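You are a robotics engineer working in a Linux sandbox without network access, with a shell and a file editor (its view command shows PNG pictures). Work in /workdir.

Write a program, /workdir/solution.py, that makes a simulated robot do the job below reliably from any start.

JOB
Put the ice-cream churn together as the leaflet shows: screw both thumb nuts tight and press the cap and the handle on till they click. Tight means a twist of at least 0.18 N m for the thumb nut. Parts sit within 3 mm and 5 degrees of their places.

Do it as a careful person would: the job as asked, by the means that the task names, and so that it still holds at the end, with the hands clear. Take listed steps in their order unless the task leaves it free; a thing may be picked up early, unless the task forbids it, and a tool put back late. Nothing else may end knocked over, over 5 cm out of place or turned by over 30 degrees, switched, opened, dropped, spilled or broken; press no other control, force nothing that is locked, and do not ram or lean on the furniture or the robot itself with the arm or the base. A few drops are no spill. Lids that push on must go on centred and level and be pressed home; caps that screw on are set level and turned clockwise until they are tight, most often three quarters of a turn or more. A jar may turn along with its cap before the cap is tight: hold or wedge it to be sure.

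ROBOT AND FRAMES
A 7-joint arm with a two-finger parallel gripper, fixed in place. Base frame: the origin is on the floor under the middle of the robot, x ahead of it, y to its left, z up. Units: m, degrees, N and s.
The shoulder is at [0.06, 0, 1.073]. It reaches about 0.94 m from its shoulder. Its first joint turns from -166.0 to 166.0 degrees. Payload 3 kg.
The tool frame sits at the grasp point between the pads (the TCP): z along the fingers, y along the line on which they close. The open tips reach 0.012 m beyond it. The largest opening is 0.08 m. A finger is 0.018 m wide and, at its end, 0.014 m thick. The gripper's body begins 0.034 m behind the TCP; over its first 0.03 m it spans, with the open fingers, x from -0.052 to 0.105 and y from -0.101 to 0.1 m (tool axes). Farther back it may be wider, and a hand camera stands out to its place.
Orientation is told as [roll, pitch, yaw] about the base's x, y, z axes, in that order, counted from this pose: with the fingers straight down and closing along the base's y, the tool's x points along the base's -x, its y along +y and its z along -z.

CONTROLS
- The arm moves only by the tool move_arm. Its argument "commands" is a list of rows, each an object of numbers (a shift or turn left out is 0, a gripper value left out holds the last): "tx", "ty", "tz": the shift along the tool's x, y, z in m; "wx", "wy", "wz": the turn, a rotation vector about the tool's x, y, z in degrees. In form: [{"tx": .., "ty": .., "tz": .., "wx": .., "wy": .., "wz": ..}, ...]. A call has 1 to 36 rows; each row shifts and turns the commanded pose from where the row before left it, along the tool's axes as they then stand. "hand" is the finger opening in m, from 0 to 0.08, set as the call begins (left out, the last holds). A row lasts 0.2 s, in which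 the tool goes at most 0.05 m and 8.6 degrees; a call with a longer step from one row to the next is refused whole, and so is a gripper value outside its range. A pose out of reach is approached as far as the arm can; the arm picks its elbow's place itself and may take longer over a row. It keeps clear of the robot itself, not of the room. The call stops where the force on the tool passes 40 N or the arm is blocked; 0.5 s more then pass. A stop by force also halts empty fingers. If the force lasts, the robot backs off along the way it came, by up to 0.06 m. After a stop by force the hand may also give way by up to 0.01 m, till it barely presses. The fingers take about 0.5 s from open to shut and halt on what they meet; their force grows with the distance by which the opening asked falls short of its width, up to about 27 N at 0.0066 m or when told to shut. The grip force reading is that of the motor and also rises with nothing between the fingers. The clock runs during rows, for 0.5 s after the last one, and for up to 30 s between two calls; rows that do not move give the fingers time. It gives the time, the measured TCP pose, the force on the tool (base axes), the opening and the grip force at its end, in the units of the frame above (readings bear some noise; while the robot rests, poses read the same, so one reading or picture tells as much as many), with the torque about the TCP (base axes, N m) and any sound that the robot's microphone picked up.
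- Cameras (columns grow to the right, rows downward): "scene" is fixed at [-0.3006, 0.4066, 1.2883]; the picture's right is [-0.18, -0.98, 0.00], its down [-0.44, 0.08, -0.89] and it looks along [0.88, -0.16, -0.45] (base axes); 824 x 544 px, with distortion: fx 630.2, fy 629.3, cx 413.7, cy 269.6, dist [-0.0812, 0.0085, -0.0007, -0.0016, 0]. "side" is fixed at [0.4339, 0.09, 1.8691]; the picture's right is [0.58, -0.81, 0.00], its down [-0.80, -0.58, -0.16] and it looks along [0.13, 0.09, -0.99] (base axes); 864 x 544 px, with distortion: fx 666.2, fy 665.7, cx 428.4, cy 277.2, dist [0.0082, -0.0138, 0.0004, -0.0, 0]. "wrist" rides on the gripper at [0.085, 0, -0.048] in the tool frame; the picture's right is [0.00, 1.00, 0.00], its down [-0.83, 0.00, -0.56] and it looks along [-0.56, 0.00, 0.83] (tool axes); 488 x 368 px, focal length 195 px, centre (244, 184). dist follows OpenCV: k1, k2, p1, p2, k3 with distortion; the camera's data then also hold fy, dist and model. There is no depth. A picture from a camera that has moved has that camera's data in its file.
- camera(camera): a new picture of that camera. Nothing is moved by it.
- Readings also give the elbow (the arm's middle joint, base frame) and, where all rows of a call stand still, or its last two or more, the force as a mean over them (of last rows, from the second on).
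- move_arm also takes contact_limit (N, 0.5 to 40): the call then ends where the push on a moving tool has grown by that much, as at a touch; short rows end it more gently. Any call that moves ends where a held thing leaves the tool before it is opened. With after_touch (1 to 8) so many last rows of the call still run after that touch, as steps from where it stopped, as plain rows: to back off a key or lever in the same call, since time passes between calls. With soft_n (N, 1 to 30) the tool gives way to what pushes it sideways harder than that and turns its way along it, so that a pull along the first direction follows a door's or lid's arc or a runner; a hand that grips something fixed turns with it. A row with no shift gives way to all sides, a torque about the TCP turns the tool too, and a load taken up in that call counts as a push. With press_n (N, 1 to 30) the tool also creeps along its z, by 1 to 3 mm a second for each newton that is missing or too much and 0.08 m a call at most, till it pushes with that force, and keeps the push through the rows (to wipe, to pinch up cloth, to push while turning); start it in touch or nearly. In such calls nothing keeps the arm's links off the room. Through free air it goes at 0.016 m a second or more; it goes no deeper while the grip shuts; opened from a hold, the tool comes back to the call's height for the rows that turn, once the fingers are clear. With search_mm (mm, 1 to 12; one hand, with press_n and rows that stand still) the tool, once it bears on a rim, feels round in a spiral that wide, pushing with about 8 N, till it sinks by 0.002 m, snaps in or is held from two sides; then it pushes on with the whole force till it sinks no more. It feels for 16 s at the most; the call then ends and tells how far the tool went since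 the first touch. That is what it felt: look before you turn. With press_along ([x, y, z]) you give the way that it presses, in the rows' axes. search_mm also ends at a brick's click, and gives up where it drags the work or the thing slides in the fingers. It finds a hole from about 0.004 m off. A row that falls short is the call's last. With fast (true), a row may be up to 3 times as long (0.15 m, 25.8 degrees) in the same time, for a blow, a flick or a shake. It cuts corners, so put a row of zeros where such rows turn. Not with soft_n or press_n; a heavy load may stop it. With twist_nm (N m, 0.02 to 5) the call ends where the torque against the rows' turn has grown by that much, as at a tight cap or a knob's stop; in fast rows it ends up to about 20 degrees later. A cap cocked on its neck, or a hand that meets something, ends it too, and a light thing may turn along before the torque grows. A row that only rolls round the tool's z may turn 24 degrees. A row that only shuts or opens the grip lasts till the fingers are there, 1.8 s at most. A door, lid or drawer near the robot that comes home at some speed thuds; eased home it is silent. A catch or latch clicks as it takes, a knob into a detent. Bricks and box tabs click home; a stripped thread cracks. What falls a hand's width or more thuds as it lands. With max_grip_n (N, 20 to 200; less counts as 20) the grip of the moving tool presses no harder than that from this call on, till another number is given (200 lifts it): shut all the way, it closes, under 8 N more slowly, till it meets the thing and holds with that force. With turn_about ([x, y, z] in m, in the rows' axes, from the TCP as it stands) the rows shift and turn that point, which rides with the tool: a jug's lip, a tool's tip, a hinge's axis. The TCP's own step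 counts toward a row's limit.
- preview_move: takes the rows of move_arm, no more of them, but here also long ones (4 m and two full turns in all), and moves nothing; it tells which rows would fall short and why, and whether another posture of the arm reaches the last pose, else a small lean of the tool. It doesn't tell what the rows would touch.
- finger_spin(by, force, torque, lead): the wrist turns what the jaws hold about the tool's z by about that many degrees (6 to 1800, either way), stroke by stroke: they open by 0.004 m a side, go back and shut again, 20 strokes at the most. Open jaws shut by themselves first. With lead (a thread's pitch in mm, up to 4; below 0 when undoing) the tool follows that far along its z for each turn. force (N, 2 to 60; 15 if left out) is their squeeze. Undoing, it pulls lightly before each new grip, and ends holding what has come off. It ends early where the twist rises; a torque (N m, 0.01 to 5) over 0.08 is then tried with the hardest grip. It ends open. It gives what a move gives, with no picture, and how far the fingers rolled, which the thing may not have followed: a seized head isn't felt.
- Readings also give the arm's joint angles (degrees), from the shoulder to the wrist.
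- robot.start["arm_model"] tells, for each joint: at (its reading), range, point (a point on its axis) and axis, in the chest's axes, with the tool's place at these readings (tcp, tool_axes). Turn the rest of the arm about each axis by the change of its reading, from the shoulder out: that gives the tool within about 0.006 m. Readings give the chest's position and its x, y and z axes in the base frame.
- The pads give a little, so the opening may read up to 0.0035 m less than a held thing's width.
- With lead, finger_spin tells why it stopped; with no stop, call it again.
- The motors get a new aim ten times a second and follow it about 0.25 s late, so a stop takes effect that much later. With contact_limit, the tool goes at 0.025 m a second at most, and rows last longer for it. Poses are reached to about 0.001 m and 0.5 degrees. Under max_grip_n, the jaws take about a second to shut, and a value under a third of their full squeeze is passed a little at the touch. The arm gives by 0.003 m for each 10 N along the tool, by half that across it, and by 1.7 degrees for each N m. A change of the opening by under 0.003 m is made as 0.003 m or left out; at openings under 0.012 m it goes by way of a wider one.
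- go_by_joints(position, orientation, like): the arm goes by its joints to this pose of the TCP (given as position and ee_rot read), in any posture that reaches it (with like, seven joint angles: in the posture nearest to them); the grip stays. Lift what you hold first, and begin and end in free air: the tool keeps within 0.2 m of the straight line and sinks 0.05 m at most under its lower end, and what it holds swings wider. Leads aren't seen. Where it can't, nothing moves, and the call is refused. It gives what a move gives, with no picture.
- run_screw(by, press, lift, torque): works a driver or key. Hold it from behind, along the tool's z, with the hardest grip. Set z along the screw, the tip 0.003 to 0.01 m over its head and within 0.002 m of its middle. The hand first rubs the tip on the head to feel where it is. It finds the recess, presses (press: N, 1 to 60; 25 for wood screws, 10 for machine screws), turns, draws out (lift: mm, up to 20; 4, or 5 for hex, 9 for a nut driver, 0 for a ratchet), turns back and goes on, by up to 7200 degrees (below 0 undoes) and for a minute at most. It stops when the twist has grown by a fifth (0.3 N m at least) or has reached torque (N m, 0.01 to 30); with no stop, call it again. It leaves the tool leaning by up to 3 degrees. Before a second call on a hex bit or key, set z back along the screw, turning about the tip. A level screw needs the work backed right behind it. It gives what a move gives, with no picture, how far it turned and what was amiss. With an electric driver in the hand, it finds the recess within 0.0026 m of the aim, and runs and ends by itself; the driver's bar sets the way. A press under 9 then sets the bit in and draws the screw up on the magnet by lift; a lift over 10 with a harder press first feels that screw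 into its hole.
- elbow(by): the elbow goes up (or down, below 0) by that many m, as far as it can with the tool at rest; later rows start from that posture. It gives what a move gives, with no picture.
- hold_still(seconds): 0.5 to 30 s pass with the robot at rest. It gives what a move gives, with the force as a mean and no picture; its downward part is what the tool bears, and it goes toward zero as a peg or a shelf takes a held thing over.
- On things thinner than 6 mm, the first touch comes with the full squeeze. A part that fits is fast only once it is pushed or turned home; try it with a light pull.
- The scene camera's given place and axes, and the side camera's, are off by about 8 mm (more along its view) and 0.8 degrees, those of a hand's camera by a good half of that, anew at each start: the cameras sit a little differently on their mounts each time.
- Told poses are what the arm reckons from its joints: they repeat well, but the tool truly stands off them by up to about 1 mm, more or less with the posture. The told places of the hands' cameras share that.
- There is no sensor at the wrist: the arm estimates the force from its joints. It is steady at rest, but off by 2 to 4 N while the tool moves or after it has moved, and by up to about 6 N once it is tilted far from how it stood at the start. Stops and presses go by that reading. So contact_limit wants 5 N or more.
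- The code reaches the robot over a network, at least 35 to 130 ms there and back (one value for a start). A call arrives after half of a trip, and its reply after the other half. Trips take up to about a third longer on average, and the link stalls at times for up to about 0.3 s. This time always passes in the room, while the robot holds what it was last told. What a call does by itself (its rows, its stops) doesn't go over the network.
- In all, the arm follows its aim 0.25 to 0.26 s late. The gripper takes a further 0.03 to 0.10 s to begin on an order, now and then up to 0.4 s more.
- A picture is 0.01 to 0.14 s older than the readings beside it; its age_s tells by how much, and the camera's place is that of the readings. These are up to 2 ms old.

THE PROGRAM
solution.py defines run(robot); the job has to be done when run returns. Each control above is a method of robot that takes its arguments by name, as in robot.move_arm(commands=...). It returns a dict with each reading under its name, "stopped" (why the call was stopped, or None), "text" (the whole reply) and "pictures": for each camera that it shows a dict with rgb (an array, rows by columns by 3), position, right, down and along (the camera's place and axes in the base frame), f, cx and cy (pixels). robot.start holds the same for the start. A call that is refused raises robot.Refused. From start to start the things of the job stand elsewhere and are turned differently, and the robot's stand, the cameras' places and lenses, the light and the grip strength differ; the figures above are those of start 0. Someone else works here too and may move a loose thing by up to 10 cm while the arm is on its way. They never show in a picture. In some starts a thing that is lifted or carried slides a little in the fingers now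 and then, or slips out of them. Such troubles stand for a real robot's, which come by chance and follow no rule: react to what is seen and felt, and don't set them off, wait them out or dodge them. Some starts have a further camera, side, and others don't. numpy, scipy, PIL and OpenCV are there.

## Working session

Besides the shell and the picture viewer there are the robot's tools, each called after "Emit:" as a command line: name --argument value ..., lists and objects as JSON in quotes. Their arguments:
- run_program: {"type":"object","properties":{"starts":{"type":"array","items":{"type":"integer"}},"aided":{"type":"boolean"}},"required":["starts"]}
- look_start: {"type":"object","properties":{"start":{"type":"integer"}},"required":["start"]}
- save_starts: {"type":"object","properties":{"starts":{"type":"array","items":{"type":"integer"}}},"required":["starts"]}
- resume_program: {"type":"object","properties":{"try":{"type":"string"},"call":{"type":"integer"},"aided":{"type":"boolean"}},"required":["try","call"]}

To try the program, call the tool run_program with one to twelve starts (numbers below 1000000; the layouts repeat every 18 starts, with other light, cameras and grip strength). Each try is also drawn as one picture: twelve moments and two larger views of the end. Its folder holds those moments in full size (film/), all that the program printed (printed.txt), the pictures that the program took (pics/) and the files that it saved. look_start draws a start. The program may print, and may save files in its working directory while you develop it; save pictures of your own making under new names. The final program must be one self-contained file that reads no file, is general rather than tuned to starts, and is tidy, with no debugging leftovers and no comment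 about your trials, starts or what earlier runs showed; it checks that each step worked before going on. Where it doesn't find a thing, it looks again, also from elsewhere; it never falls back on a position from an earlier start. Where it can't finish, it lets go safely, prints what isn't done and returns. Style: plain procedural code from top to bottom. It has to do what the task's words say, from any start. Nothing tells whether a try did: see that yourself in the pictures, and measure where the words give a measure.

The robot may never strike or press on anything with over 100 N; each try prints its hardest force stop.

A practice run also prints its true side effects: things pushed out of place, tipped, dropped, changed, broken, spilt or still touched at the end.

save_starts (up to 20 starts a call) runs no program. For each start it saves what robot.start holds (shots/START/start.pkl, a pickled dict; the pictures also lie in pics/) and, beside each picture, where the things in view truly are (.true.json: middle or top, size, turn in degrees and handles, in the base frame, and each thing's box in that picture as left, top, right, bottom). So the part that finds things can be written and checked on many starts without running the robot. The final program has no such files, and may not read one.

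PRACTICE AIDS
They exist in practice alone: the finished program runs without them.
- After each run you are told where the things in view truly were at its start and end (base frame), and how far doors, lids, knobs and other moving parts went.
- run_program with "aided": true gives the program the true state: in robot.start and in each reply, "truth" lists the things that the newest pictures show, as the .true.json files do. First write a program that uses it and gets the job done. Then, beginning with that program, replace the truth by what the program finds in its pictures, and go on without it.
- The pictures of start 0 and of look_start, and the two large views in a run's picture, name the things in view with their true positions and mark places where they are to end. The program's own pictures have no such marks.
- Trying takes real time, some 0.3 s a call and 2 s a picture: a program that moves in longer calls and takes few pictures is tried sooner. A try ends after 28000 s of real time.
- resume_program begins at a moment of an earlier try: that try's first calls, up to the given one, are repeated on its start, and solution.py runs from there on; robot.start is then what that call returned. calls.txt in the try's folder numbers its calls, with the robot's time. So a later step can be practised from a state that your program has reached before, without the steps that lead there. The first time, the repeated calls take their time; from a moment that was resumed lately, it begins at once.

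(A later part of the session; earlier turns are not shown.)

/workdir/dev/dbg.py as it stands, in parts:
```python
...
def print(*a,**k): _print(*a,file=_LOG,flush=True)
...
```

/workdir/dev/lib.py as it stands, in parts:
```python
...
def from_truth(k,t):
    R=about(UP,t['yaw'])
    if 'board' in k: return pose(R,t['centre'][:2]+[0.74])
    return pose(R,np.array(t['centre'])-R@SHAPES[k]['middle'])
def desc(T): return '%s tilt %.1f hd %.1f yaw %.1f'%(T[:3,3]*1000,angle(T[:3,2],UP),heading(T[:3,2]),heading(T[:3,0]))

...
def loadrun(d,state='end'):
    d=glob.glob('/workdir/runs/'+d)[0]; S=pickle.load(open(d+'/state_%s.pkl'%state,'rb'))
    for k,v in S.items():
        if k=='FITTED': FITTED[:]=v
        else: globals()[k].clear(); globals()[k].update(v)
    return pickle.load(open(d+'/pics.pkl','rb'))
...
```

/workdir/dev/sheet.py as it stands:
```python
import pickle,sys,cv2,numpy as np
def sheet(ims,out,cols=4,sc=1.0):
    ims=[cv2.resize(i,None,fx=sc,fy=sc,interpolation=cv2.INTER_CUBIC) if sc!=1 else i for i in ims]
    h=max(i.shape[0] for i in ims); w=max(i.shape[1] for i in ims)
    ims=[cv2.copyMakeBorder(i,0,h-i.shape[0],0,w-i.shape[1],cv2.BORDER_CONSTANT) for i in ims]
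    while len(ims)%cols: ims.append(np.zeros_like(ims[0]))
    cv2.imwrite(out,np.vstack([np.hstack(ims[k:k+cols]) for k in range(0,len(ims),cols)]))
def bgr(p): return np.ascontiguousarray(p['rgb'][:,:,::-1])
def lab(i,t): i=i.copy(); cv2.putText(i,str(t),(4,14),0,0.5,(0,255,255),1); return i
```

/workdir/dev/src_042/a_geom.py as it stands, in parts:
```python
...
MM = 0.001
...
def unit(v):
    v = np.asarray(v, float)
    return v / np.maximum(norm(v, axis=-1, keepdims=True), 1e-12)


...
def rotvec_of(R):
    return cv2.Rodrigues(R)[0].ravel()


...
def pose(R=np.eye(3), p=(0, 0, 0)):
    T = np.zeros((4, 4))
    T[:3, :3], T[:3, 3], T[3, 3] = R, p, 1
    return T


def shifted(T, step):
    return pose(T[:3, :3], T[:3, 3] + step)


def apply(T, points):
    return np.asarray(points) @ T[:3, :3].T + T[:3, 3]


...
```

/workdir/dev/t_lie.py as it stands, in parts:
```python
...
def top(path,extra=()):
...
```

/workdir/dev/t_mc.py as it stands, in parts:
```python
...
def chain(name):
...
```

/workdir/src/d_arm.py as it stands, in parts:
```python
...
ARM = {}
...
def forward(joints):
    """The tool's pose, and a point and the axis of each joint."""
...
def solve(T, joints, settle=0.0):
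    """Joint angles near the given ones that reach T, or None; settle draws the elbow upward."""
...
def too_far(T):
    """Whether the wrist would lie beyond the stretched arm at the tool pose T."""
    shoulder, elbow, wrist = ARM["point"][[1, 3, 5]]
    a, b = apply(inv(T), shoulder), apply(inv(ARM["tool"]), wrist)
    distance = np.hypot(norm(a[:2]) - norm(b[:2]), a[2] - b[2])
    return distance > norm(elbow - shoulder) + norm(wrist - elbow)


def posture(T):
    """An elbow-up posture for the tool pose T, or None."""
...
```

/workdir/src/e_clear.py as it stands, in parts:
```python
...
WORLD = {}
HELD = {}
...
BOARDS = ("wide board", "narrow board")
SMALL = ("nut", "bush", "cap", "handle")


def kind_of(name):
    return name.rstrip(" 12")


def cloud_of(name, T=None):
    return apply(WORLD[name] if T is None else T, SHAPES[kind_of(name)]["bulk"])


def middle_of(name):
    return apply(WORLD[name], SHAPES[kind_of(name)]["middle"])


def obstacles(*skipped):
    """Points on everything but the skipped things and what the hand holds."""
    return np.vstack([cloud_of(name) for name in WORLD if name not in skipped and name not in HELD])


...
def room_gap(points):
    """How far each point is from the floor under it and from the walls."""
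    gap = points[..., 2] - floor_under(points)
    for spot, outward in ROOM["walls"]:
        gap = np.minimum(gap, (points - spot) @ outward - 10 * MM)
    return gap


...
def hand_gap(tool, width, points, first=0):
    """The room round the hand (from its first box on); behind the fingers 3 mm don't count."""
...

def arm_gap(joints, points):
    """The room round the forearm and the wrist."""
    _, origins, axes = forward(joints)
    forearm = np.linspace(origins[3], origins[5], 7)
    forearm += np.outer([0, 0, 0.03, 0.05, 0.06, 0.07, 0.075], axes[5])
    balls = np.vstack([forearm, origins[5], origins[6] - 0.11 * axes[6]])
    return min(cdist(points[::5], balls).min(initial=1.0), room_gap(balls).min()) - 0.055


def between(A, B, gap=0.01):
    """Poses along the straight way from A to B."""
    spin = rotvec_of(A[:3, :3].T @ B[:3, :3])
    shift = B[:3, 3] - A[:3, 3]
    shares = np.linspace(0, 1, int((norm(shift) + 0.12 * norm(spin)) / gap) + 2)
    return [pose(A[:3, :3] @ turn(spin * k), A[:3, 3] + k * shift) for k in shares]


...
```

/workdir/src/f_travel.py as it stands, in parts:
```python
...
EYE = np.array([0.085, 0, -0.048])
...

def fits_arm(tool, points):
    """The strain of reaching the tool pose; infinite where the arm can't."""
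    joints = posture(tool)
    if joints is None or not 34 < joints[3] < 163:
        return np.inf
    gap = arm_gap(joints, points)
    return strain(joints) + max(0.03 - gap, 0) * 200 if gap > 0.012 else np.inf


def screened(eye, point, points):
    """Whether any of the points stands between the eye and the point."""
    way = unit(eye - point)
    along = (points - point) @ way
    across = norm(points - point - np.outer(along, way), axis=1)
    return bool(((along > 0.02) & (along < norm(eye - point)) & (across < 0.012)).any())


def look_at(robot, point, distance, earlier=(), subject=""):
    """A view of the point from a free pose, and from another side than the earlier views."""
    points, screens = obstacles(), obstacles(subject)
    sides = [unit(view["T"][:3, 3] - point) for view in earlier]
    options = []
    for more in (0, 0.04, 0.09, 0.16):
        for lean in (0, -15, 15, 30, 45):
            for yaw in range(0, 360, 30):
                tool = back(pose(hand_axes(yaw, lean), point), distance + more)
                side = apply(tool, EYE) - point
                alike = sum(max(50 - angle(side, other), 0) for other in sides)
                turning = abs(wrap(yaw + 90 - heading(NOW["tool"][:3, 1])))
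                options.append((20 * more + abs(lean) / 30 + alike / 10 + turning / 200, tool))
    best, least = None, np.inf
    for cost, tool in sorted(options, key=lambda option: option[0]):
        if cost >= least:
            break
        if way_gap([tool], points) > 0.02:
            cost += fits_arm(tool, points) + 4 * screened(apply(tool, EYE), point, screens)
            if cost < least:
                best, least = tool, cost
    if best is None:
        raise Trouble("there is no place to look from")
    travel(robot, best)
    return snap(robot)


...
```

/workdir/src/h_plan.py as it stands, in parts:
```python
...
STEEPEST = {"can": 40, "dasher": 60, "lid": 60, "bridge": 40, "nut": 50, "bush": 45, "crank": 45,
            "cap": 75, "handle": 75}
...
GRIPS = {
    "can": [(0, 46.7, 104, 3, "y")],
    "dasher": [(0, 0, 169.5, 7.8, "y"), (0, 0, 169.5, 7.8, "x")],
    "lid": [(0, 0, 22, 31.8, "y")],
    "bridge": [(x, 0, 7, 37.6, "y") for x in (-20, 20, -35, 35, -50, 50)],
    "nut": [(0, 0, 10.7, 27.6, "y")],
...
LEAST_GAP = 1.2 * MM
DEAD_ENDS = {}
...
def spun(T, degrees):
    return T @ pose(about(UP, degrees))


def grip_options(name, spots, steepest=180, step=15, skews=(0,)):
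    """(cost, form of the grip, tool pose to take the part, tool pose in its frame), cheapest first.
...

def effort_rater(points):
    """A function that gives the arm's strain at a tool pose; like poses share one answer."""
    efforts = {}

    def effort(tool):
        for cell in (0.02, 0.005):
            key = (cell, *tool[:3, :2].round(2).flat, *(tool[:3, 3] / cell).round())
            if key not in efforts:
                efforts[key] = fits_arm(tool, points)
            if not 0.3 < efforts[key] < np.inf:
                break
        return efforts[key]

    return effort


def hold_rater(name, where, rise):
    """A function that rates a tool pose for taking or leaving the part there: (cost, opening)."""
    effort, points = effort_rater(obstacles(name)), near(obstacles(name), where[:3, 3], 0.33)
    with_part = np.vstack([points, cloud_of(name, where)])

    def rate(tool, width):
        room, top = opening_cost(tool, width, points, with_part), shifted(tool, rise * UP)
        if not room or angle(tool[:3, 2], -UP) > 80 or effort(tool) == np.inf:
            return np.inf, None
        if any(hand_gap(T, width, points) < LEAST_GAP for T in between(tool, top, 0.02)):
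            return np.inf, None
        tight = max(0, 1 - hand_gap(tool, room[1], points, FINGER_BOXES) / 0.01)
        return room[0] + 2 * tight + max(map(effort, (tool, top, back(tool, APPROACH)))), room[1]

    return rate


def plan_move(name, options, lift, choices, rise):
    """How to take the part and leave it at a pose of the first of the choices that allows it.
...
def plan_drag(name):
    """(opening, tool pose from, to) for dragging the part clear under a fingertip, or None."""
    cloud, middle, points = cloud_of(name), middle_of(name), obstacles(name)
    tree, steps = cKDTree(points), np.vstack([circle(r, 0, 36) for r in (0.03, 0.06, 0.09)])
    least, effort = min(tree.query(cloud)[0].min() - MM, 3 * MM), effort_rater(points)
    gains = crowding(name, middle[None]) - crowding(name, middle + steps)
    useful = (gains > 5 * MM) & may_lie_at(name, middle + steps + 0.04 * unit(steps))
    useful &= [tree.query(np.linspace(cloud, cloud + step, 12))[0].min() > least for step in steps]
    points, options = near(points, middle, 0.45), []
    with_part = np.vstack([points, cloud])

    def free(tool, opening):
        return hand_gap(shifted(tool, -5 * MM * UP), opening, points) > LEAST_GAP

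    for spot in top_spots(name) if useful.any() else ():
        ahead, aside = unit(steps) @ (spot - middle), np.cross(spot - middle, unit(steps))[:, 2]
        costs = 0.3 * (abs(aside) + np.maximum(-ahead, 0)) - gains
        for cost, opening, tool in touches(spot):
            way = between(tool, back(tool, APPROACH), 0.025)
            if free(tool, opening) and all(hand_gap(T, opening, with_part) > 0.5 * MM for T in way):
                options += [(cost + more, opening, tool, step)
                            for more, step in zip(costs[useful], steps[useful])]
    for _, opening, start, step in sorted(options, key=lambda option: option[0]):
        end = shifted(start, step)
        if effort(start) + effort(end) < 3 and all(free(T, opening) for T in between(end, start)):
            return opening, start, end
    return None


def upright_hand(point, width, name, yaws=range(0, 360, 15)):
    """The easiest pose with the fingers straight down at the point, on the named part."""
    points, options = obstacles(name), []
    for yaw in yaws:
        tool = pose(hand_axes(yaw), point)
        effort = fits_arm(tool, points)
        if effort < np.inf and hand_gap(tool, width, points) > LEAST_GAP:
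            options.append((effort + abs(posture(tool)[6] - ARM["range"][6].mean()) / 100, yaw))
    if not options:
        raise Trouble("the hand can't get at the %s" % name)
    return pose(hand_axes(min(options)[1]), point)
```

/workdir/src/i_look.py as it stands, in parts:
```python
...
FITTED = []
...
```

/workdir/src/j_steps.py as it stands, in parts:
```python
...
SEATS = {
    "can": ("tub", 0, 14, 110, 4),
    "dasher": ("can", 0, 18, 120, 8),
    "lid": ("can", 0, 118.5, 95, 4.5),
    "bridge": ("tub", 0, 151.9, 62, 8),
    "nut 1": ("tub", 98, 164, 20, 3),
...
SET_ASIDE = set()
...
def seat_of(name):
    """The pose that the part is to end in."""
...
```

```bash
cd /workdir/dev; cat > t_arm2.py <<'E'
from lib import *
from t_lie import top
ims=[]
def arm_gap2(joints, points):
    _, origins, axes = forward(joints)
    forearm = np.linspace(origins[3], origins[5], 13)
    side = np.interp(np.arange(13),[2,4,6,12],[0,0.03,0.05,0.075])
    wrist = np.linspace(origins[5], origins[6] - 0.11 * axes[6], 4)
    balls = np.vstack([forearm, forearm + np.outer(side, axes[5]), forearm + np.outer(side/2, axes[5]), wrist])
    d=cdist(points, balls); i,j=np.unravel_index(d.argmin(),d.shape)
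    return d.min() - 0.055, j, points[i]
for r,name in (('030_start57','bridge'),('037_start87','bridge'),('031_start65','bush')):
    loadrun(r,'survey'); FITTED.clear()
    for n in SEATS:
        if n==name: break
        WORLD[n]=seat_of(n); FITTED.append(n)
    ims.append(top('/tmp/a.png',[cloud_of(name)[::9]])); print(r,desc(WORLD[name]))
    kind, seat, rise = kind_of(name), seat_of(name), SEATS[name][3] * MM
    plan=plan_move(name, grip_options(name,GRIPS[kind],STEEPEST[kind]), 0.04, [[spun(seat, spin) for spin in (0,180)]], rise)
    if plan:
        q=posture(plan['take']); print(desc(plan['take']),q,arm_gap(q,obstacles(name)),arm_gap2(q,obstacles(name)))
cv2.imwrite('/workdir/v/t.png',np.hstack([im[100:750,250:900] for im in ims]))
E
SRC=/workdir/dev/src_042 OMP_NUM_THREADS=1 python3 t_arm2.py; grep -h "plan  bridge\|survey bridge\|measured bridge" ../runs/030_start57/log.txt ../runs/025_start39/log.txt ../runs/037_start87/log.txt ../runs/030_start69/log.txt | cut -c1-200; grep -h "bush" ../runs/031_start65/log.txt | head -5 | cut -c1-200
```

```text
030_start57 [792.63 205.51 749.46] tilt 1.1 hd 150.5 yaw -121.2
[818.25 248.14 759.48] tilt 174.8 hd 46.0 yaw -121.1 [ 17.6   71.29   0.18  51.33   2.85  52.87 -42.79] 0.0030644173969871444 (np.float64(0.001595468324912315), np.int64(11), array([0.67, 0.2 , 0.92]))
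037_start87 [846.37 314.08 771.39] tilt 121.1 hd -146.0 yaw -58.5
031_start65 [759.25 325.61 754.68] tilt 91.0 hd -52.4 yaw 37.3
[65 c71 p15] survey bridge 0.50 [792.6 205.5 749.5] t1.1 h151 y-121.2 | err [-0.5 -0.4 -0.5] true t0 y-122.0
[412 c198 p45] measured bridge 0.51 [792.3 205.3 750.3] t0.2 h86 y-121.3 | err [-0.7 -0.6  0.3] true t0 y-122.0
[412 c199 p45] plan  bridge 6.30 [818.2 247.9 760.2] t175.2 h58 y-121.3 -> [574.6 317.  901.8] t175.0 h130 y-50.4 [50.4 -0.   5.6] goal tilt 0
[476 c204 p51] measured bridge 0.60 [606.2 279.1 892.1] t0.7 h28 y-50.3 | err [0.3 0.1 0.1] true t0 y-50.0
[65 c74 p15] survey bridge 0.46 [793.6 204.5 751. ] t1.5 h157 y-121.3 | err [ 0.5 -1.4  1. ] true t0 y-122.0
[996 c450 p115] measured bridge 0.47 [793.3 204.6 751.2] t0.3 h147 y-121.5 | err [ 0.3 -1.4  1.2] true t0 y-122.0
[996 c462 p115] plan  bridge 6.00 [806.  222.  767.4] t164.7 h108 y-121.5 -> [361.3 467.  767.1] t170.0 h180 y-0.0 [23.9 -0.  12.4] goal tilt 0
[1067 c466 p122] measured bridge 0.42 [383.1 466.7 751.1] t0.0 h-114 y-1.5 | err [ 0.  -0.3  1.1] true t0 y-1.0
[1067 c466 p122] plan  bridge 2.50 [418.  465.8 764.1] t180.0 h66 y178.5 -> [629.6 251.2 905.8] t180.0 h0 y129.3 [35.  0. 13.] goal tilt 0
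[1127 c470 p128] measured bridge 0.56 [607.6 278.  893.4] t0.3 h-136 y-50.7 | err [ 0.6 -1.   1.4] true t0 y-51.0
[64 c81 p15] survey bridge 0.27 [846.4 314.1 771.4] t121.1 h-146 y-58.5 | err [-25.9 -14.8  22.3] true t0 y125.0
[541 c291 p68] measured bridge 0.16 [844.3 312.1 776.8] t123.2 h-145 y-55.3 | err [-27.8 -16.7  27.5] true t0 y125.0
[574 c307 p71] measured bridge 0.58 [868.3 327.3 739.5] t0.2 h37 y-55.3 | err [ 0.3  1.3 -0.5] true t0 y125.0
[698 c367 p80] measured bridge 0.60 [868.3 327.3 739.4] t0.1 h23 y-55.3 | err [ 0.3  1.3 -0.6] true t0 y125.0
[798 c418 p89] measured bridge 0.61 [868.3 327.5 739.4] t0.1 h-138 y-55.3 | err [ 0.3  1.5 -0.6] true t0 y125.0
[845 c489 p92] measured bridge 0.61 [868.5 327.5 739. ] t0.4 h-148 y-55.3 | err [ 0.4  1.5 -1. ] true t0 y125.0
[871 c555 p95] plan  bridge shove [789.5 373.1 757.2] t145.0 h75 y75.0 -> [825.9 352.1 757.2] t145.0 h75 y75.0
[940 c560 p98] measured bridge 0.57 [898.1 309.2 740.2] t0.3 h-51 y-57.3 | err [-0.9  1.1  0.2] true t0 y123.0
[994 c630 p101] measured bridge 0.62 [898.8 309.5 739.2] t0.6 h-142 y-57.5 | err [-0.3  1.4 -0.8] true t0 y123.0
[1062 c695 p107] measured bridge 0.60 [898.5 309.4 739.6] t0.5 h-132 y-57.4 | err [-0.5  1.4 -0.4] true t0 y123.0
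[1133 c777 p113] measured bridge 0.58 [898.4 309.4 739.8] t0.3 h-78 y-57.3 | err [-0.6  1.3 -0.2] true t0 y123.0
[1204 c871 p119] measured bridge 0.59 [898.7 309.2 739.6] t0.5 h-133 y-57.4 | err [-0.4  1.1 -0.4] true t0 y123.0
[1276 c954 p125] measured bridge 0.61 [898.7 309.3 739.6] t0.5 h-128 y-57.4 | err [-0.4  1.3 -0.4] true t0 y123.0
[1347 c1044 p131] measured bridge 0.61 [898.5 309.5 739.6] t0.4 h-123 y-57.4 | err [-0.5  1.5 -0.4] true t0 y123.0
[1419 c1136 p137] measured bridge 0.58 [898.4 309.2 739.8] t0.3 h-80 y-57.3 | err [-0.6  1.2 -0.2] true t0 y123.0
[1491 c1226 p143] measured bridge 0.58 [898.  309.3 740.1] t0.3 h-58 y-57.3 | err [-1.   1.2  0.1] true t0 y123.0
[1565 c1312 p149] measured bridge 0.59 [898.3 309.4 739.6] t0.6 h30 y-57.5 | err [-0.6  1.4 -0.4] true t0 y123.0
[119 c84 p21] survey bridge 0.41 [871.1 326.9 738.8] t0.5 h119 y-55.3 | err [ 3.1  0.9 -1.2] true t0 y125.0
[61 c150 p15] survey bush 0.26 [759.3 325.6 754.7] t91.0 h-52 y37.3 | err [ 82.7 288.3  -5.5] true t0 y-42.0
drops {'dasher': ('hover', 0.27597041900421654), 'bush': ('travel', 0.7638647338844828), 'cap': ('travel', 0.48123935636313886)}
[996 c210 p78] measured bush 0.18 [762.3 324.5 753. ] t87.2 h-59 y30.9 | err [ 84.6 286.5  -6.4] true t0 y-42.0
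[996 c215 p78] searched bush 0.25 [701.2 406.3 751.9] t85.3 h-144 y135.8 | err [  9.8 371.1  -7.2] true t0 y-42.0
[1018 c217 p81] measured bush 0.22 [702.3 394.7 753.4] t83.3 h139 y173.3 | err [ 11.4 372.5  -5.4] true t0 y-42.0
```

View /workdir/v/t.png

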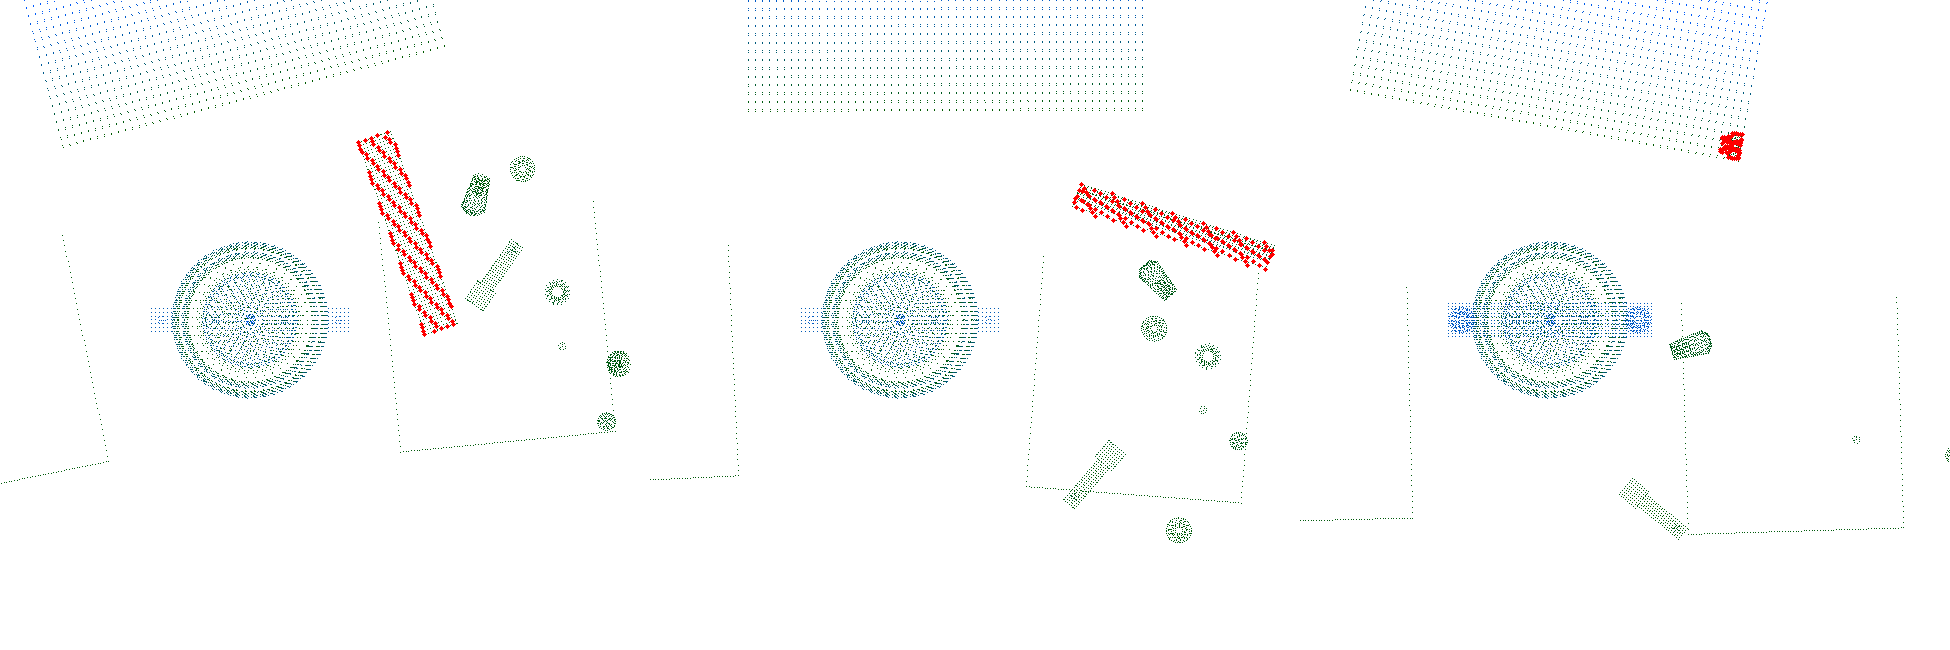

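```bash
cd /workdir; python3 - <<'E'
def sub(f,a,b):
    s=open(f).read(); assert s.count(a)==1,(f,a,s.count(a)); open(f,'w').write(s.replace(a,b))
sub('src/e_clear.py','''    forearm = np.linspace(origins[3], origins[5], 7)
    forearm += np.outer([0, 0, 0.03, 0.05, 0.06, 0.07, 0.075], axes[5])
    balls = np.vstack([forearm, origins[5], origins[6] - 0.11 * axes[6]])
    return min(cdist(points[::5], balls).min(initial=1.0), room_gap(balls).min()) - 0.055
''','''    forearm = np.linspace(origins[3], origins[5], 13)
    bulge = np.outer(np.interp(range(13), [2, 6, 12], [0, 0.05, 0.075]), axes[5])
    wrist = np.linspace(origins[5], origins[6] - 0.11 * axes[6], 4)
    balls = np.vstack([forearm[10:], (forearm + bulge / 2)[8:], forearm + bulge, wrist])
    points = points[points[:, 2] > balls[:, 2].min() - 0.09]
    return min(cdist(points[::2], balls).min(initial=1.0), room_gap(balls).min()) - 0.055
''')
sub('src/f_travel.py','max(0.03 - gap, 0) * 200 if gap > 0.012 else np.inf','max(0.025 - gap, 0) * 200 if gap > 4 * MM else np.inf')
sub('src/h_plan.py','''    for _, opening, start, step in sorted(options, key=lambda option: option[0]):
        end = shifted(start, step)
        if effort(start) + effort(end) < 3 and all(free(T, opening) for T in between(end, start)):
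            return opening, start, end
''','''    options.sort(key=lambda option: option[0])
    for most, (_, opening, start, step) in product((3, 5), options):
        end = shifted(start, step)
        if effort(start) < most > effort(end) and all(free(T, opening) for T in between(end, start)):
            return opening, start, end
''')
E
cat > dev/t_far.py <<'E'
from lib import *
import t_mc as M
for r in sys.argv[1:]:
    P=loadrun(r,'survey'); FITTED.clear(); DEAD_ENDS.clear(); SET_ASIDE.clear(); t0=time.time()
    tr=[t for q in P[:30] for t in (q['truth'] or []) if t['name']=='churn bridge'][0]
    if norm(middle_of('bridge')-tr['centre'])>.004 or WORLD['bridge'][2,2]<.99: WORLD['bridge']=from_truth('bridge',tr)
    o=''
    for name in SEATS:
        if name in('bridge','nut 1','nut 2'): ok,s=M.chain(name); o+=' | '+name+s
        WORLD[name]=seat_of(name); FITTED.append(name)
    print(r,ARM['point'][0],'%.0fs'%(time.time()-t0),o,flush=True)
E
cd dev; (OMP_NUM_THREADS=1 python3 t_far.py 030_start57 025_start39 023_start21 > /tmp/a0 2>&1 & OMP_NUM_THREADS=1 python3 t_far.py 037_start87 030_start69 023_start33 > /tmp/a1 2>&1; wait); cat /tmp/a0 /tmp/a1
```

```text
Still running in the background as job /tmp/bash_jobs.1000/c705ba104550 (pid 8775).
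```

```bash
cat /tmp/a0 /tmp/a1
```

```text
030_start57 [ 0.06 -0.    1.07] 216s  | bridge aside handle R10(w26 -7>60 t0) aside crank R2(w9 -2>0 t0) drag90 D5(-1>0) | nut 1 aside bush R0(w28 -1>0 t0) drag60 D10(-25>-25) | nut 2 D4(-3>50)
025_start39 [ 0.06 -0.    1.07] 208s  | bridge aside handle R9(w26 -7>60 t0) aside crank R2(w9 5>5 t0) drag90 D5(-2>0) | nut 1 aside bush R0(w28 -2>0 t0) drag90 D11(-23>-25) | nut 2 D4(-7>35)
037_start87 [0.06 0.   1.07] 236s  | bridge aside handle R10(w26 -2>69 t16) aside nut 2 R0(w28 1>0 t0) drag90 drag30 drag30 NONE | nut 1 D0(2>0) | nut 2 D0(0>0)
030_start69 [ 0.06 -0.    1.07] 220s  | bridge aside handle R10(w26 -3>69 t16) aside nut 1 R0(w28 10>0 t0) drag90 drag30 drag30 NONE | nut 1 D0(0>0) | nut 2 D0(8>0)
```

```bash
kill -- -$(cat /tmp/bash_jobs.1000/c705ba104550/pid); cd /workdir/dev; cat > t_sw.py <<'E'
from lib import *
def tool_from(p,t,h,y):
    z=np.array([np.sin(np.radians(t))*np.cos(np.radians(h)),np.sin(np.radians(t))*np.sin(np.radians(h)),np.cos(np.radians(t))])
    x=np.array([np.cos(np.radians(y)),np.sin(np.radians(y)),0]); x[2]=-(x@z)/z[2]; x=unit(x)
    return pose(np.c_[x,np.cross(z,x),z],np.array(p)*MM)
def solve2(T, joints, swivel):
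    q = np.array(joints, float)
    low, high = ARM["range"].T
    for i in range(80):
        F, points, axes = forward(q)
        error = np.hstack([T[:3, 3] - F[:3, 3], 0.3 * rotvec_of(T[:3, :3] @ F[:3, :3].T)])
        J = np.hstack([np.cross(axes, F[:3, 3] - points), 0.3 * axes]).T
        back = J.T @ inv(J @ J.T + 1e-4 * np.eye(6))
        pull = -np.radians(q-swivel) * [0, 0, .5, 0, 0, 0, 0] * (i < 40)
        step = np.degrees(back @ error + pull - back @ J @ pull)
        q = np.clip(q + step * min(1, 20 / max(abs(step).max(), 1e-9)), low + 6, high - 6)
        if abs(step).max() < 0.05: break
    return q if norm(error) < 1 * MM else None
for r,T in (('030_start57',tool_from([818.2,247.9,760.2],175.2,58,-121.3)),('037_start87',tool_from([770.2,389.2,755.3],170.1,-37,-36.1)),('037_start87',tool_from([768.1,423.4,770.1],135,75,75))):
    loadrun(r,'lid'); pts=obstacles('bridge'); q0=posture(T); print(r,ARM['range'].T)
    for s in (-80,-60,-45,-30,-15,0,15,30,45,60,80):
        q=solve2(T,q0,s)
        if q is not None: print(s,q.round(),'%.0f'%(arm_gap(q,pts)*1000),(forward(q)[1][5]*1000).round(),(forward(q)[1][3]*1000).round())
E
OMP_NUM_THREADS=1 python3 t_sw.py
```

```text
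030_start57 [[-164.  -99. -164.    6. -164.  -33. -209.]
 [ 164.   99.  164.  174.  164.  179.  119.]]
-80 [ 44.  93. -75.  45.  86.  75. -60.] -8 [721. 236. 963.] [ 343.  159. 1035.]
-60 [ 41.  87. -60.  45.  70.  69. -59.] -5 [721. 234. 963.] [ 347.  155. 1051.]
-45 [ 37.  81. -45.  46.  54.  64. -57.] -2 [721. 231. 962.] [ 352.  147. 1065.]
-30 [ 32.  76. -30.  48.  37.  59. -54.] 1 [721. 226. 962.] [ 357.  135. 1078.]
-15 [ 25.  73. -15.  49.  21.  56. -49.] 4 [722. 218. 962.] [ 364.  118. 1088.]
0 [ 17.  72.   0.  49.   4.  55. -43.] 4 [724. 210. 961.] [ 371.   98. 1091.]
15 [ 10.  73.  15.  49. -13.  55. -37.] 5 [727. 201. 961.] [ 377.   78. 1088.]
30 [  3.  76.  30.  48. -30.  58. -32.] 2 [730. 194. 960.] [ 381.   59. 1079.]
45 [ -2.  81.  45.  47. -47.  62. -28.] -0 [734. 188. 960.] [ 383.   45. 1065.]
60 [ -6.  87.  60.  46. -63.  67. -25.] -2 [736. 185. 960.] [ 384.   35. 1050.]
80 [ -9.  93.  75.  45. -79.  72. -24.] -2 [737. 183. 960.] [ 383.   30. 1034.]
037_start87 [[-164.  -99. -164.    6. -164.  -33. -209.]
 [ 164.   99.  164.  174.  164.  179.  119.]]
-60 [  45.   92.  -60.   28.   55.   69. -121.] -13 [661. 376. 952.] [ 331.  174. 1020.]
-45 [  44.   88.  -45.   31.   39.   66. -119.] -14 [662. 373. 952.] [ 330.  178. 1027.]
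-30 [  40.   84.  -30.   33.   23.   63. -116.] -14 [664. 370. 953.] [ 332.  177. 1034.]
-15 [  36.   82.  -15.   34.    6.   62. -113.] -15 [667. 365. 954.] [ 336.  172. 1040.]
0 [  31.   81.   -0.   34.  -10.   62. -109.] -15 [670. 360. 955.] [ 340.  165. 1040.]
15 [  26.   82.   15.   32.  -27.   64. -105.] -15 [673. 355. 955.] [ 343.  159. 1036.]
30 [  22.   85.   30.   30.  -43.   66. -103.] -14 [676. 353. 956.] [ 344.  156. 1029.]
45 [  19.   89.   45.   28.  -58.   70. -102.] -14 [677. 351. 956.] [ 341.  158. 1022.]
60 [  18.   93.   60.   25.  -73.   73. -101.] -15 [677. 351. 957.] [ 337.  164. 1017.]
037_start87 [[-164.  -99. -164.    6. -164.  -33. -209.]
 [ 164.   99.  164.  174.  164.  179.  119.]]
-80 [ 62.  93. -72.  65. 133.  69.  86.] 2 [647. 309. 921.] [ 276.  242. 1031.]
-60 [ 58.  85. -60.  64. 121.  63.  82.] 5 [648. 313. 925.] [ 287.  234. 1059.]
-45 [ 52.  77. -45.  63. 108.  55.  79.] 4 [650. 316. 928.] [ 303.  218. 1084.]
-30 [ 45.  72. -30.  62.  95.  48.  78.] 4 [651. 317. 930.] [ 318.  198. 1102.]
-15 [ 37.  69. -15.  62.  81.  41.  78.] 4 [650. 317. 930.] [ 332.  176. 1112.]
0 [28. 68.  0. 63. 67. 34. 80.] 4 [649. 315. 927.] [ 346.  152. 1116.]
15 [19. 68. 15. 65. 50. 28. 85.] 4 [647. 310. 922.] [ 359.  126. 1115.]
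30 [10. 72. 30. 67. 28. 22. 94.] -3 [644. 300. 912.] [ 371.   94. 1104.]
45 [  1.  78.  43.  68.   0.  20. 110.] -14 [645. 283. 896.] [ 381.   59. 1081.]
60 [ -1.  79.  45.  68.  -6.  20. 113.] -15 [646. 279. 892.] [ 382.   53. 1075.]
80 [ -1.  79.  45.  68.  -6.  20. 113.] -15 [646. 279. 892.] [ 382.   53. 1075.]
```

```bash
cd /workdir/dev; cat > t_arm3.py <<'E'
from lib import *
def tool_from(p,t,h,y):
    z=np.array([np.sin(np.radians(t))*np.cos(np.radians(h)),np.sin(np.radians(t))*np.sin(np.radians(h)),np.cos(np.radians(t))])
    x=np.array([np.cos(np.radians(y)),np.sin(np.radians(y)),0]); x[2]=-(x@z)/z[2]; x=unit(x)
    return pose(np.c_[x,np.cross(z,x),z],np.array(p)*MM)
def gaps(joints, points):
    _, origins, axes = forward(joints)
    forearm = np.linspace(origins[3], origins[5], 13)
    bulge = np.outer(np.interp(range(13), [2, 6, 12], [0, 0.05, 0.075]), axes[5])
    wrist = np.linspace(origins[5], origins[6] - 0.11 * axes[6], 4)
    o=[]
    for balls in (forearm[10:], (forearm + bulge / 2)[8:], forearm + bulge, wrist):
        d=cdist(points,balls); i,j=np.unravel_index(d.argmin(),d.shape); o.append('%.1f@%d'%((d.min()-.055)*1000,j))
    p=points[i]-origins[5]; f=unit(origins[5]-origins[3]); 
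    d=cdist(points,np.vstack([forearm+bulge,forearm,wrist])); p=points[d.min(1).argmin()]-origins[5]
    return o,(np.array([p@f,p@axes[5],p@np.cross(f,axes[5])])*1000).round(),points[d.min(1).argmin()]
for r,i,tag,T in (('030_start57',45,'ok',tool_from([818.2,247.9,760.2],175.2,58,-121.3)),
  ('042_start87',16,'9N',tool_from([770.2,389.2,755.3],170.1,-37,-36.1)),
  ('042_start87',9,'stopped 5mm early?',tool_from([761.1,399.7,755.3],175,-14,-11.2)),
  ('042_start87',2,'25N',tool_from([767.2,416.1,766.8],135,75,75)),
  ('042_start87',2,'25N mid',tool_from([790,402,766.8],135,75,75)),
  ('042_start87',2,'25N mid',tool_from([815,390,766.8],135,75,75)),
  ('042_start87',5,'ok start',tool_from([785.5,370.9,765.6],165,90,90)),
  ('042_start87',5,'ok end',tool_from([757,376.4,765.6],165,90,90))):
    P=loadrun(r); WORLD.clear(); WORLD.update(P[i]['world']); HELD.clear(); q=posture(T)
    print(tag,q if q is None else (q.round(),*gaps(q,obstacles('bridge'))))
E
OMP_NUM_THREADS=1 python3 t_arm3.py
```

```text
ok (array([ 17.,  72.,   0.,  49.,   4.,  55., -43.]), ['4.3@1', '10.2@3', '6.4@10', '13.2@0'], array([-34.,   6., -59.]), array([0.67, 0.2 , 0.92]))
9N (array([  31.,   81.,   -0.,   34.,  -10.,   62., -109.]), ['2.9@1', '-15.0@3', '-11.1@11', '11.4@0'], array([-33.,  51., -38.]), array([0.61, 0.37, 0.92]))
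stopped 5mm early? (array([  30.,   79.,   -0.,   38.,   -4.,   60., -137.]), ['2.3@1', '-9.2@3', '-0.6@11', '7.3@0'], array([-26.,  42., -45.]), array([0.62, 0.37, 0.92]))
25N (array([27., 67.,  1., 64., 67., 34., 79.]), ['6.8@2', '8.1@4', '27.3@12', '6.8@0'], array([ 11.,  -9., -59.]), array([0.62, 0.35, 0.89]))
25N mid (array([25., 71.,  1., 58., 63., 36., 82.]), ['28.9@2', '29.0@4', '37.2@11', '28.9@0'], array([ -4.,  -0., -82.]), array([0.62, 0.35, 0.89]))
25N mid (array([23., 77.,  1., 48., 58., 40., 87.]), ['51.5@1', '46.5@3', '47.7@11', '54.1@0'], array([-27.,  44., -99.]), array([0.62, 0.37, 0.92]))
ok start (array([ 25.,  77.,   0.,  41.,  16.,  57., 106.]), ['56.3@1', '34.3@3', '22.8@11', '60.0@0'], array([-29.,  78., -77.]), array([0.62, 0.37, 0.92]))
ok end (array([ 26.,  67.,   0.,  59.,  18.,  48., 105.]), ['37.1@2', '17.4@4', '14.0@12', '37.1@0'], array([  5.,  66., -68.]), array([0.62, 0.37, 0.92]))
```

```bash
cd /workdir; python3 - <<'E'
def sub(f,a,b):
    s=open(f).read(); assert s.count(a)==1,(f,a,s.count(a)); open(f,'w').write(s.replace(a,b))
sub('src/f_travel.py','''def fits_arm(tool, points):
    """The strain of reaching the tool pose; infinite where the arm can't."""
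    joints = posture(tool)
    if joints is None or not 34 < joints[3] < 163:
''','''def arm_effort(joints, points):
    """How awkward a posture is among the obstacles; infinite where it won't do."""
    if joints is None or not 32 < joints[3] < 163:
''')
sub('src/f_travel.py','if gap > 4 * MM else np.inf','if gap > 3 * MM else np.inf')
sub('src/f_travel.py','''            cost += fits_arm(tool, points) + 4 * screened(apply(tool, EYE), point, screens)
''','''            cost += arm_effort(posture(tool), points)
            cost += 4 * screened(apply(tool, EYE), point, screens)
''')
s=open('src/h_plan.py').read(); a=s.index('def effort_rater'); b=s.index('def hold_rater')
s=s[:a]+'''def effort_rater(points):
    """A function that gives the arm's effort at a tool pose; like poses share an easy answer."""
    known = {}

    def effort(tool):
        if too_far(tool):
            return np.inf
        key = (*tool[:3, :2].round(2).flat, *(tool[:3, 3] / 0.02).round())
        if key not in known:
            joints = posture(tool)
            known[key] = joints, arm_effort(joints, points)
        joints, shared = known[key]
        return shared if joints is None or shared < 0.3 else arm_effort(solve(tool, joints), points)

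    return effort


'''+s[b:]
open('src/h_plan.py','w').write(s)
sub('src/h_plan.py','''        effort = fits_arm(tool, points)
        if effort < np.inf and hand_gap(tool, width, points) > LEAST_GAP:
            options.append((effort + abs(posture(tool)[6] - ARM["range"][6].mean()) / 100, yaw))
''','''        joints = posture(tool)
        effort = arm_effort(joints, points)
        if effort < np.inf and hand_gap(tool, width, points) > LEAST_GAP:
            options.append((effort + abs(joints[6] - ARM["range"][6].mean()) / 100, yaw))
''')
sub('src/h_plan.py','''        if effort(start) < most > effort(end) and all(free(T, opening) for T in between(end, start)):
            return opening, start, end
''','''        easy = effort(start) < most and effort(end) < most
        if easy and all(free(T, opening) for T in between(end, start)):
            return opening, start, end
''')
E
cd dev; (OMP_NUM_THREADS=1 timeout 560 python3 t_far.py 030_start57 025_start39 > /tmp/a0 2>&1 & OMP_NUM_THREADS=1 timeout 560 python3 t_far.py 037_start87 030_start69 > /tmp/a1 2>&1; wait); cat /tmp/a0 /tmp/a1
```

```text
030_start57 [ 0.06 -0.    1.07] 184s  | bridge D8(-1>0) | nut 1 aside handle R10(w26 -7>60 t0) aside crank R2(w9 -2>0 t0) aside bush R0(w28 -1>0 t0) drag60 D8(-20>-20) | nut 2 D4(-3>50)
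025_start39 [ 0.06 -0.    1.07] 166s  | bridge D8(-2>0) | nut 1 aside handle R9(w26 -7>60 t0) aside crank R2(w9 -2>0 t0) aside bush R0(w28 -2>0 t0) drag90 D11(-23>-25) | nut 2 D4(-7>35)
037_start87 [0.06 0.   1.07] 225s  | bridge aside handle R10(w26 -2>69 t16) aside nut 2 R0(w28 1>0 t0) drag90 drag30 drag30 NONE | nut 1 D0(2>0) | nut 2 D0(0>0)
030_start69 [ 0.06 -0.    1.07] 210s  | bridge aside handle R10(w26 -3>69 t16) aside nut 1 R0(w28 10>0 t0) drag90 drag30 drag30 NONE | nut 1 D0(0>0) | nut 2 D0(8>0)
```

```bash
cd /workdir; grep -h "plan \|survey\|restanding\|put together\|Stopped" runs/030_start57/log.txt | cut -c1-170; echo; grep -h "plan \|restanding\|moved\|put together\|Stopped" runs/030_start69/log.txt | cut -c1-170; grep -h "plan " runs/041_start87/log.txt | cut -c1-170
```

```text
[65 c23 p15] survey bench 0.23 [732.7 406.7 740.9] t0.0 h0 y-44.8 
[65 c27 p15] survey leaflet 0.40 [799.9 434.3 740.5] t36.0 h54 y-35.6 | err [ 6.9 -2.5 -0.2] true t0 y-36.0
[65 c31 p15] survey wide board 0.48 [776.6  63.6 739.9] t0.0 h0 y-44.8 | err [-1.4 -0.4 -5.2] true t0 y-45.0
[65 c35 p15] survey narrow board 0.44 [380.8 469.1 739.9] t0.0 h0 y-38.8 | err [-1.2 -0.9 -7.2] true t0 y-39.0
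[65 c50 p15] survey can 0.53 [505.7 148.9 739.9] t0.2 h47 y23.8 | err [-0.1 -0.9 -0.1] true t0 y-133.0
[65 c62 p15] survey lid 0.49 [523.  538.6 748.6] t8.1 h44 y-127.4 | err [-0.6 -1.1  1. ] true t8 y-33.0
[65 c71 p15] survey bridge 0.50 [792.6 205.5 749.5] t1.1 h151 y-121.2 | err [-0.5 -0.4 -0.5] true t0 y-122.0
[65 c89 p15] survey crank 0.43 [790.3  98.6 749.9] t1.7 h93 y4.6 | err [-0.4  0.4 -0.4] true t0 y4.0
[65 c109 p15] survey handle 0.45 [892.2 181.4 747.7] t66.8 h-156 y137.9 | err [-0.2  0.3 -0.7] true t68 y13.0
[65 c121 p15] survey cap 0.40 [772.3 -98.5 750. ] t1.6 h115 y-4.7 | err [-0.8 -0.3  0.5] true t0 y55.0
[65 c137 p15] survey nut 1 0.49 [928.5 153.  739.2] t0.9 h-40 y110.8 | err [-0.4 -0.1 -0.8] true t0 y-167.0
[65 c151 p15] survey nut 2 0.35 [824.5 -61.4 747.8] t53.4 h-46 y-136.9 | err [-1.1 -0.1 -0.5] true t54 y51.0
[65 c166 p15] survey bush 0.56 [848.   35.4 749.2] t0.5 h75 y79.0 | err [-0.9  0.5 -0.3] true t0 y-45.0
saved survey t= 65.4
[114 c169 p18] plan  can 0.20 [494.7 194.8 847.2] t179.8 h-166 y-165.6 -> [642.1 308.6 860.9] t180.0 h0 y129.7 [ -0.  -46.7 107. ] goal tilt 0
[209 c176 p27] plan  dasher 0.10 [394.3 555.9 922.6] t179.6 h55 y-127.8 -> [606.4 279.2 930.4] t180.0 h0 y-140.6 [ -0.   -0.  172.5] goal tilt 0
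[310 c194 p36] plan  lid 7.50 [522.8 537.8 777.2] t148.4 h42 y41.8 -> [605.3 285.  887.3] t140.0 h-80 y-80.4 [-14.1   0.   25.9] goal tilt 0
[412 c199 p45] plan  bridge 6.30 [818.2 247.9 760.2] t175.2 h58 y-121.3 -> [574.6 317.  901.8] t175.0 h130 y-50.4 [50.4 -0.   5.6] goal tilt 0
[495 c225 p54] restanding 
[537 c297 p57] plan  handle aside [862.2 168.  765.5] t167.8 h24 y-156.1 -> [386.9 421.3 749.7] t0.0 h0 y45.0
[601 c320 p63] restanding 
[646 c389 p66] plan  crank aside [791.1  98.5 767.6] t174.7 h179 y-175.4 -> [202.2 489.1 739.9] t0.0 h0 y90.0
[712 c413 p72] restanding 
[712 c477 p72] plan  nut 1 11.50 [924.  148.4 756.9] t137.0 h39 y40.8 -> [696.2  49.5 766.8] t135.0 h135 y135.0 [-7.6  0.  16.6] goal tilt 0
[793 c480 p78] plan  nut 1 0.30 [691.5  55.  764.1] t179.6 h-108 y-108.4 -> [668.6 203.4 924.6] t180.0 h0 y-80.4 [-0.   0.  13.7] goal tilt 0
[1053 c485 p90] plan  nut 2 3.80 [832.9 -70.1 757.5] t174.4 h133 y-46.9 -> [542.8 354.6 925.9] t130.0 h-81 y-80.8 [-11.2   0.    9.9] goal tilt 0
[1327 c492 p102] plan  bush 1.40 [848.5  35.2 775.5] t179.6 h-113 y-82.6 -> [605.3 278.9 918.7] t180.0 h0 y-50.4 [-0.  0. 25.] goal tilt 0
[1402 c497 p111] plan  crank 0.90 [201.8 489.  757.6] t178.9 h-26 y-89.9 -> [605.6 278.6 932.2] t180.0 h0 y129.5 [-0.  0. 17.] goal tilt 0
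[1477 c502 p120] plan  cap 0.30 [772.6 -98.5 764.6] t179.3 h111 y110.6 -> [605.  278.5 948.4] t180.0 h0 y129.6 [-0.  0. 14.] goal tilt 0
[1589 c509 p135] plan  handle 0.10 [392.9 425.4 789.2] t179.8 h30 y30.1 -> [645.4 229.2 960.8] t176.6 h127 y8.9 [-0.  0. 38.] goal tilt 3
The churn is put together.

[164 c169 p24] plan  can 0.20 [313.8 511.3 856.3] t179.6 h45 y45.0 -> [516.1 396.1 860. ] t180.0 h0 y-40.5 [ -0.  -46.7 107. ] goal tilt 0
[260 c176 p33] plan  dasher 0.10 [301.4 674.2 922.2] t179.7 h60 y-127.4 -> [546.5 430.6 929.5] t180.0 h0 y-130.6 [ -0.   -0.  172.5] goal tilt 0
Stopped: the dasher could not be fitted. Not done: dasher, lid, bridge, nut 1, nut 2, bush, crank, cap, handle.
[593 c80 p2] plan  bridge drag 0 [846.1 378.  770.4] t135.0 h75 y75.0 -> [768.1 423.  770.4] t135.0 h75 y75.0
[669 c133 p5] plan  bridge 10.60 [775.2 396.3 756.4] t159.9 h98 y98.0 -> [282.8 576.1 765.5] t160.0 h180 y180.0 [-38.3   0.    3.6] goal tilt 0
[750 c139 p11] plan  bridge 2.30 [352.2 576.3 762.7] t179.4 h70 y179.5 -> [571.4 408.8 904.1] t180.0 h0 y139.3 [35.  0. 13.] goal tilt 0
```

```bash
cd /workdir; python3 - <<'E'
s=open('src/e_clear.py').read(); a=s.index('def arm_gap'); b=s.index('def between')
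s=s[:a]+'''def arm_gap(joints, points):
    """The room round the forearm and the wrist."""
    _, origins, axes = forward(joints)
    wrist = np.linspace(origins[5], origins[6] - 0.11 * axes[6], 4)[1:]
    centres = np.vstack([origins[5] + FOREARM[:, :2] @ axes[4:6], wrist, origins[3]])
    points = points[points[:, 2] > centres[:, 2].min() - 0.1]
    gaps = np.minimum(cdist(points[::2], centres).min(0, initial=1.0), room_gap(centres))
    return (gaps - [*FOREARM[:, 2], 0.053, 0.053, 0.053, 0.07]).min()


'''+s[b:]
s=s.replace('''SMALL = ("nut", "bush", "cap", "handle")
''','''SMALL = ("nut", "bush", "cap", "handle")

# the forearm as balls: how far along it from the wrist, how far aside, and the radius
FOREARM = MM * np.array([(0, -12, 53), (0, 15, 53), (0, 45, 53), (0, 75, 53), (-40, 80, 48),
                         (-80, 78, 46), (-120, 72, 48), (-160, 60, 52), (-200, 40, 58),
                         (-250, 10, 62), (-310, 0, 62)])
''')
open('src/e_clear.py','w').write(s)
E
cd dev; python3 - <<'E'
s=open('t_arm3.py').read()
s=s.replace("*gaps(q,obstacles('bridge'))","'%.1f'%(arm_gap(q,obstacles('bridge','nut 1') if i!=72 else obstacles('nut 1'))*1000),*gaps(q,obstacles('bridge') if i!=72 else obstacles('nut 1'))[1:]")
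s=s.replace("  ('042_start87',16","  ('030_start57',72,'ok nut',tool_from([924,148.4,756.9],137,39,40.8)),\n  ('042_start87',16")
open('t_arm3.py','w').write(s)
E
OMP_NUM_THREADS=1 python3 t_arm3.py
```

```text
ok (array([ 17.,  72.,   0.,  49.,   4.,  55., -43.]), '15.4', array([-34.,   6., -59.]), array([0.67, 0.2 , 0.92]))
ok nut (array([  9.,  86.,   1.,  36.,  47.,  28., 112.]), '33.7', array([-64.,  49., -65.]), array([0.67, 0.19, 0.9 ]))
9N (array([  31.,   81.,   -0.,   34.,  -10.,   62., -109.]), '-3.5', array([-33.,  51., -38.]), array([0.61, 0.37, 0.92]))
stopped 5mm early? (array([  30.,   79.,   -0.,   38.,   -4.,   60., -137.]), '-2.6', array([-26.,  42., -45.]), array([0.62, 0.37, 0.92]))
25N (array([27., 67.,  1., 64., 67., 34., 79.]), '7.4', array([ 11.,  -9., -59.]), array([0.62, 0.35, 0.89]))
25N mid (array([25., 71.,  1., 58., 63., 36., 82.]), '31.5', array([ -4.,  -0., -82.]), array([0.62, 0.35, 0.89]))
25N mid (array([23., 77.,  1., 48., 58., 40., 87.]), '53.4', array([-27.,  44., -99.]), array([0.62, 0.37, 0.92]))
ok start (array([ 25.,  77.,   0.,  41.,  16.,  57., 106.]), '31.3', array([-29.,  78., -77.]), array([0.62, 0.37, 0.92]))
ok end (array([ 26.,  67.,   0.,  59.,  18.,  48., 105.]), '16.0', array([  5.,  66., -68.]), array([0.62, 0.37, 0.92]))
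```

```bash
cd /workdir; sed -i 's/if gap > 3 \* MM else np.inf/if gap > 9 * MM else np.inf/' src/f_travel.py; grep -n "arm_gap" src/*.py; cd dev; (OMP_NUM_THREADS=1 timeout 560 python3 t_far.py 030_start57 025_start39 > /tmp/a0 2>&1 & OMP_NUM_THREADS=1 timeout 560 python3 t_far.py 037_start87 030_start69 > /tmp/a1 2>&1; wait); cat /tmp/a0 /tmp/a1
```

```text
src/e_clear.py:103:def arm_gap(joints, points):
src/f_travel.py:15:        if way_gap([forward(joints)[0]], points) < 0.02 or arm_gap(joints, points) < 0.015:
src/f_travel.py:78:    gap = arm_gap(joints, points)
030_start57 [ 0.06 -0.    1.07] 203s  | bridge D5(-1>0) | nut 1 aside handle R7(w26 -7>60 t0) aside crank R2(w9 -2>0 t0) aside bush R0(w28 -1>0 t0) drag60 D7(-20>-20) | nut 2 D4(-3>50)
025_start39 [ 0.06 -0.    1.07] 183s  | bridge D5(-2>0) | nut 1 aside handle R7(w26 -12>55 t0) aside crank R2(w9 -2>0 t0) aside bush R0(w28 -2>0 t0) drag90 D6(-16>-20) | nut 2 D4(-7>35)
037_start87 [0.06 0.   1.07] 244s  | bridge aside handle R10(w26 -2>69 t16) aside nut 2 R0(w28 1>0 t0) drag90 drag30 drag30 NONE | nut 1 D0(2>0) | nut 2 D0(0>0)
030_start69 [ 0.06 -0.    1.07] 225s  | bridge aside handle R10(w26 -3>69 t16) aside nut 1 R0(w28 10>0 t0) drag90 drag30 drag30 NONE | nut 1 D0(0>0) | nut 2 D0(8>0)
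```

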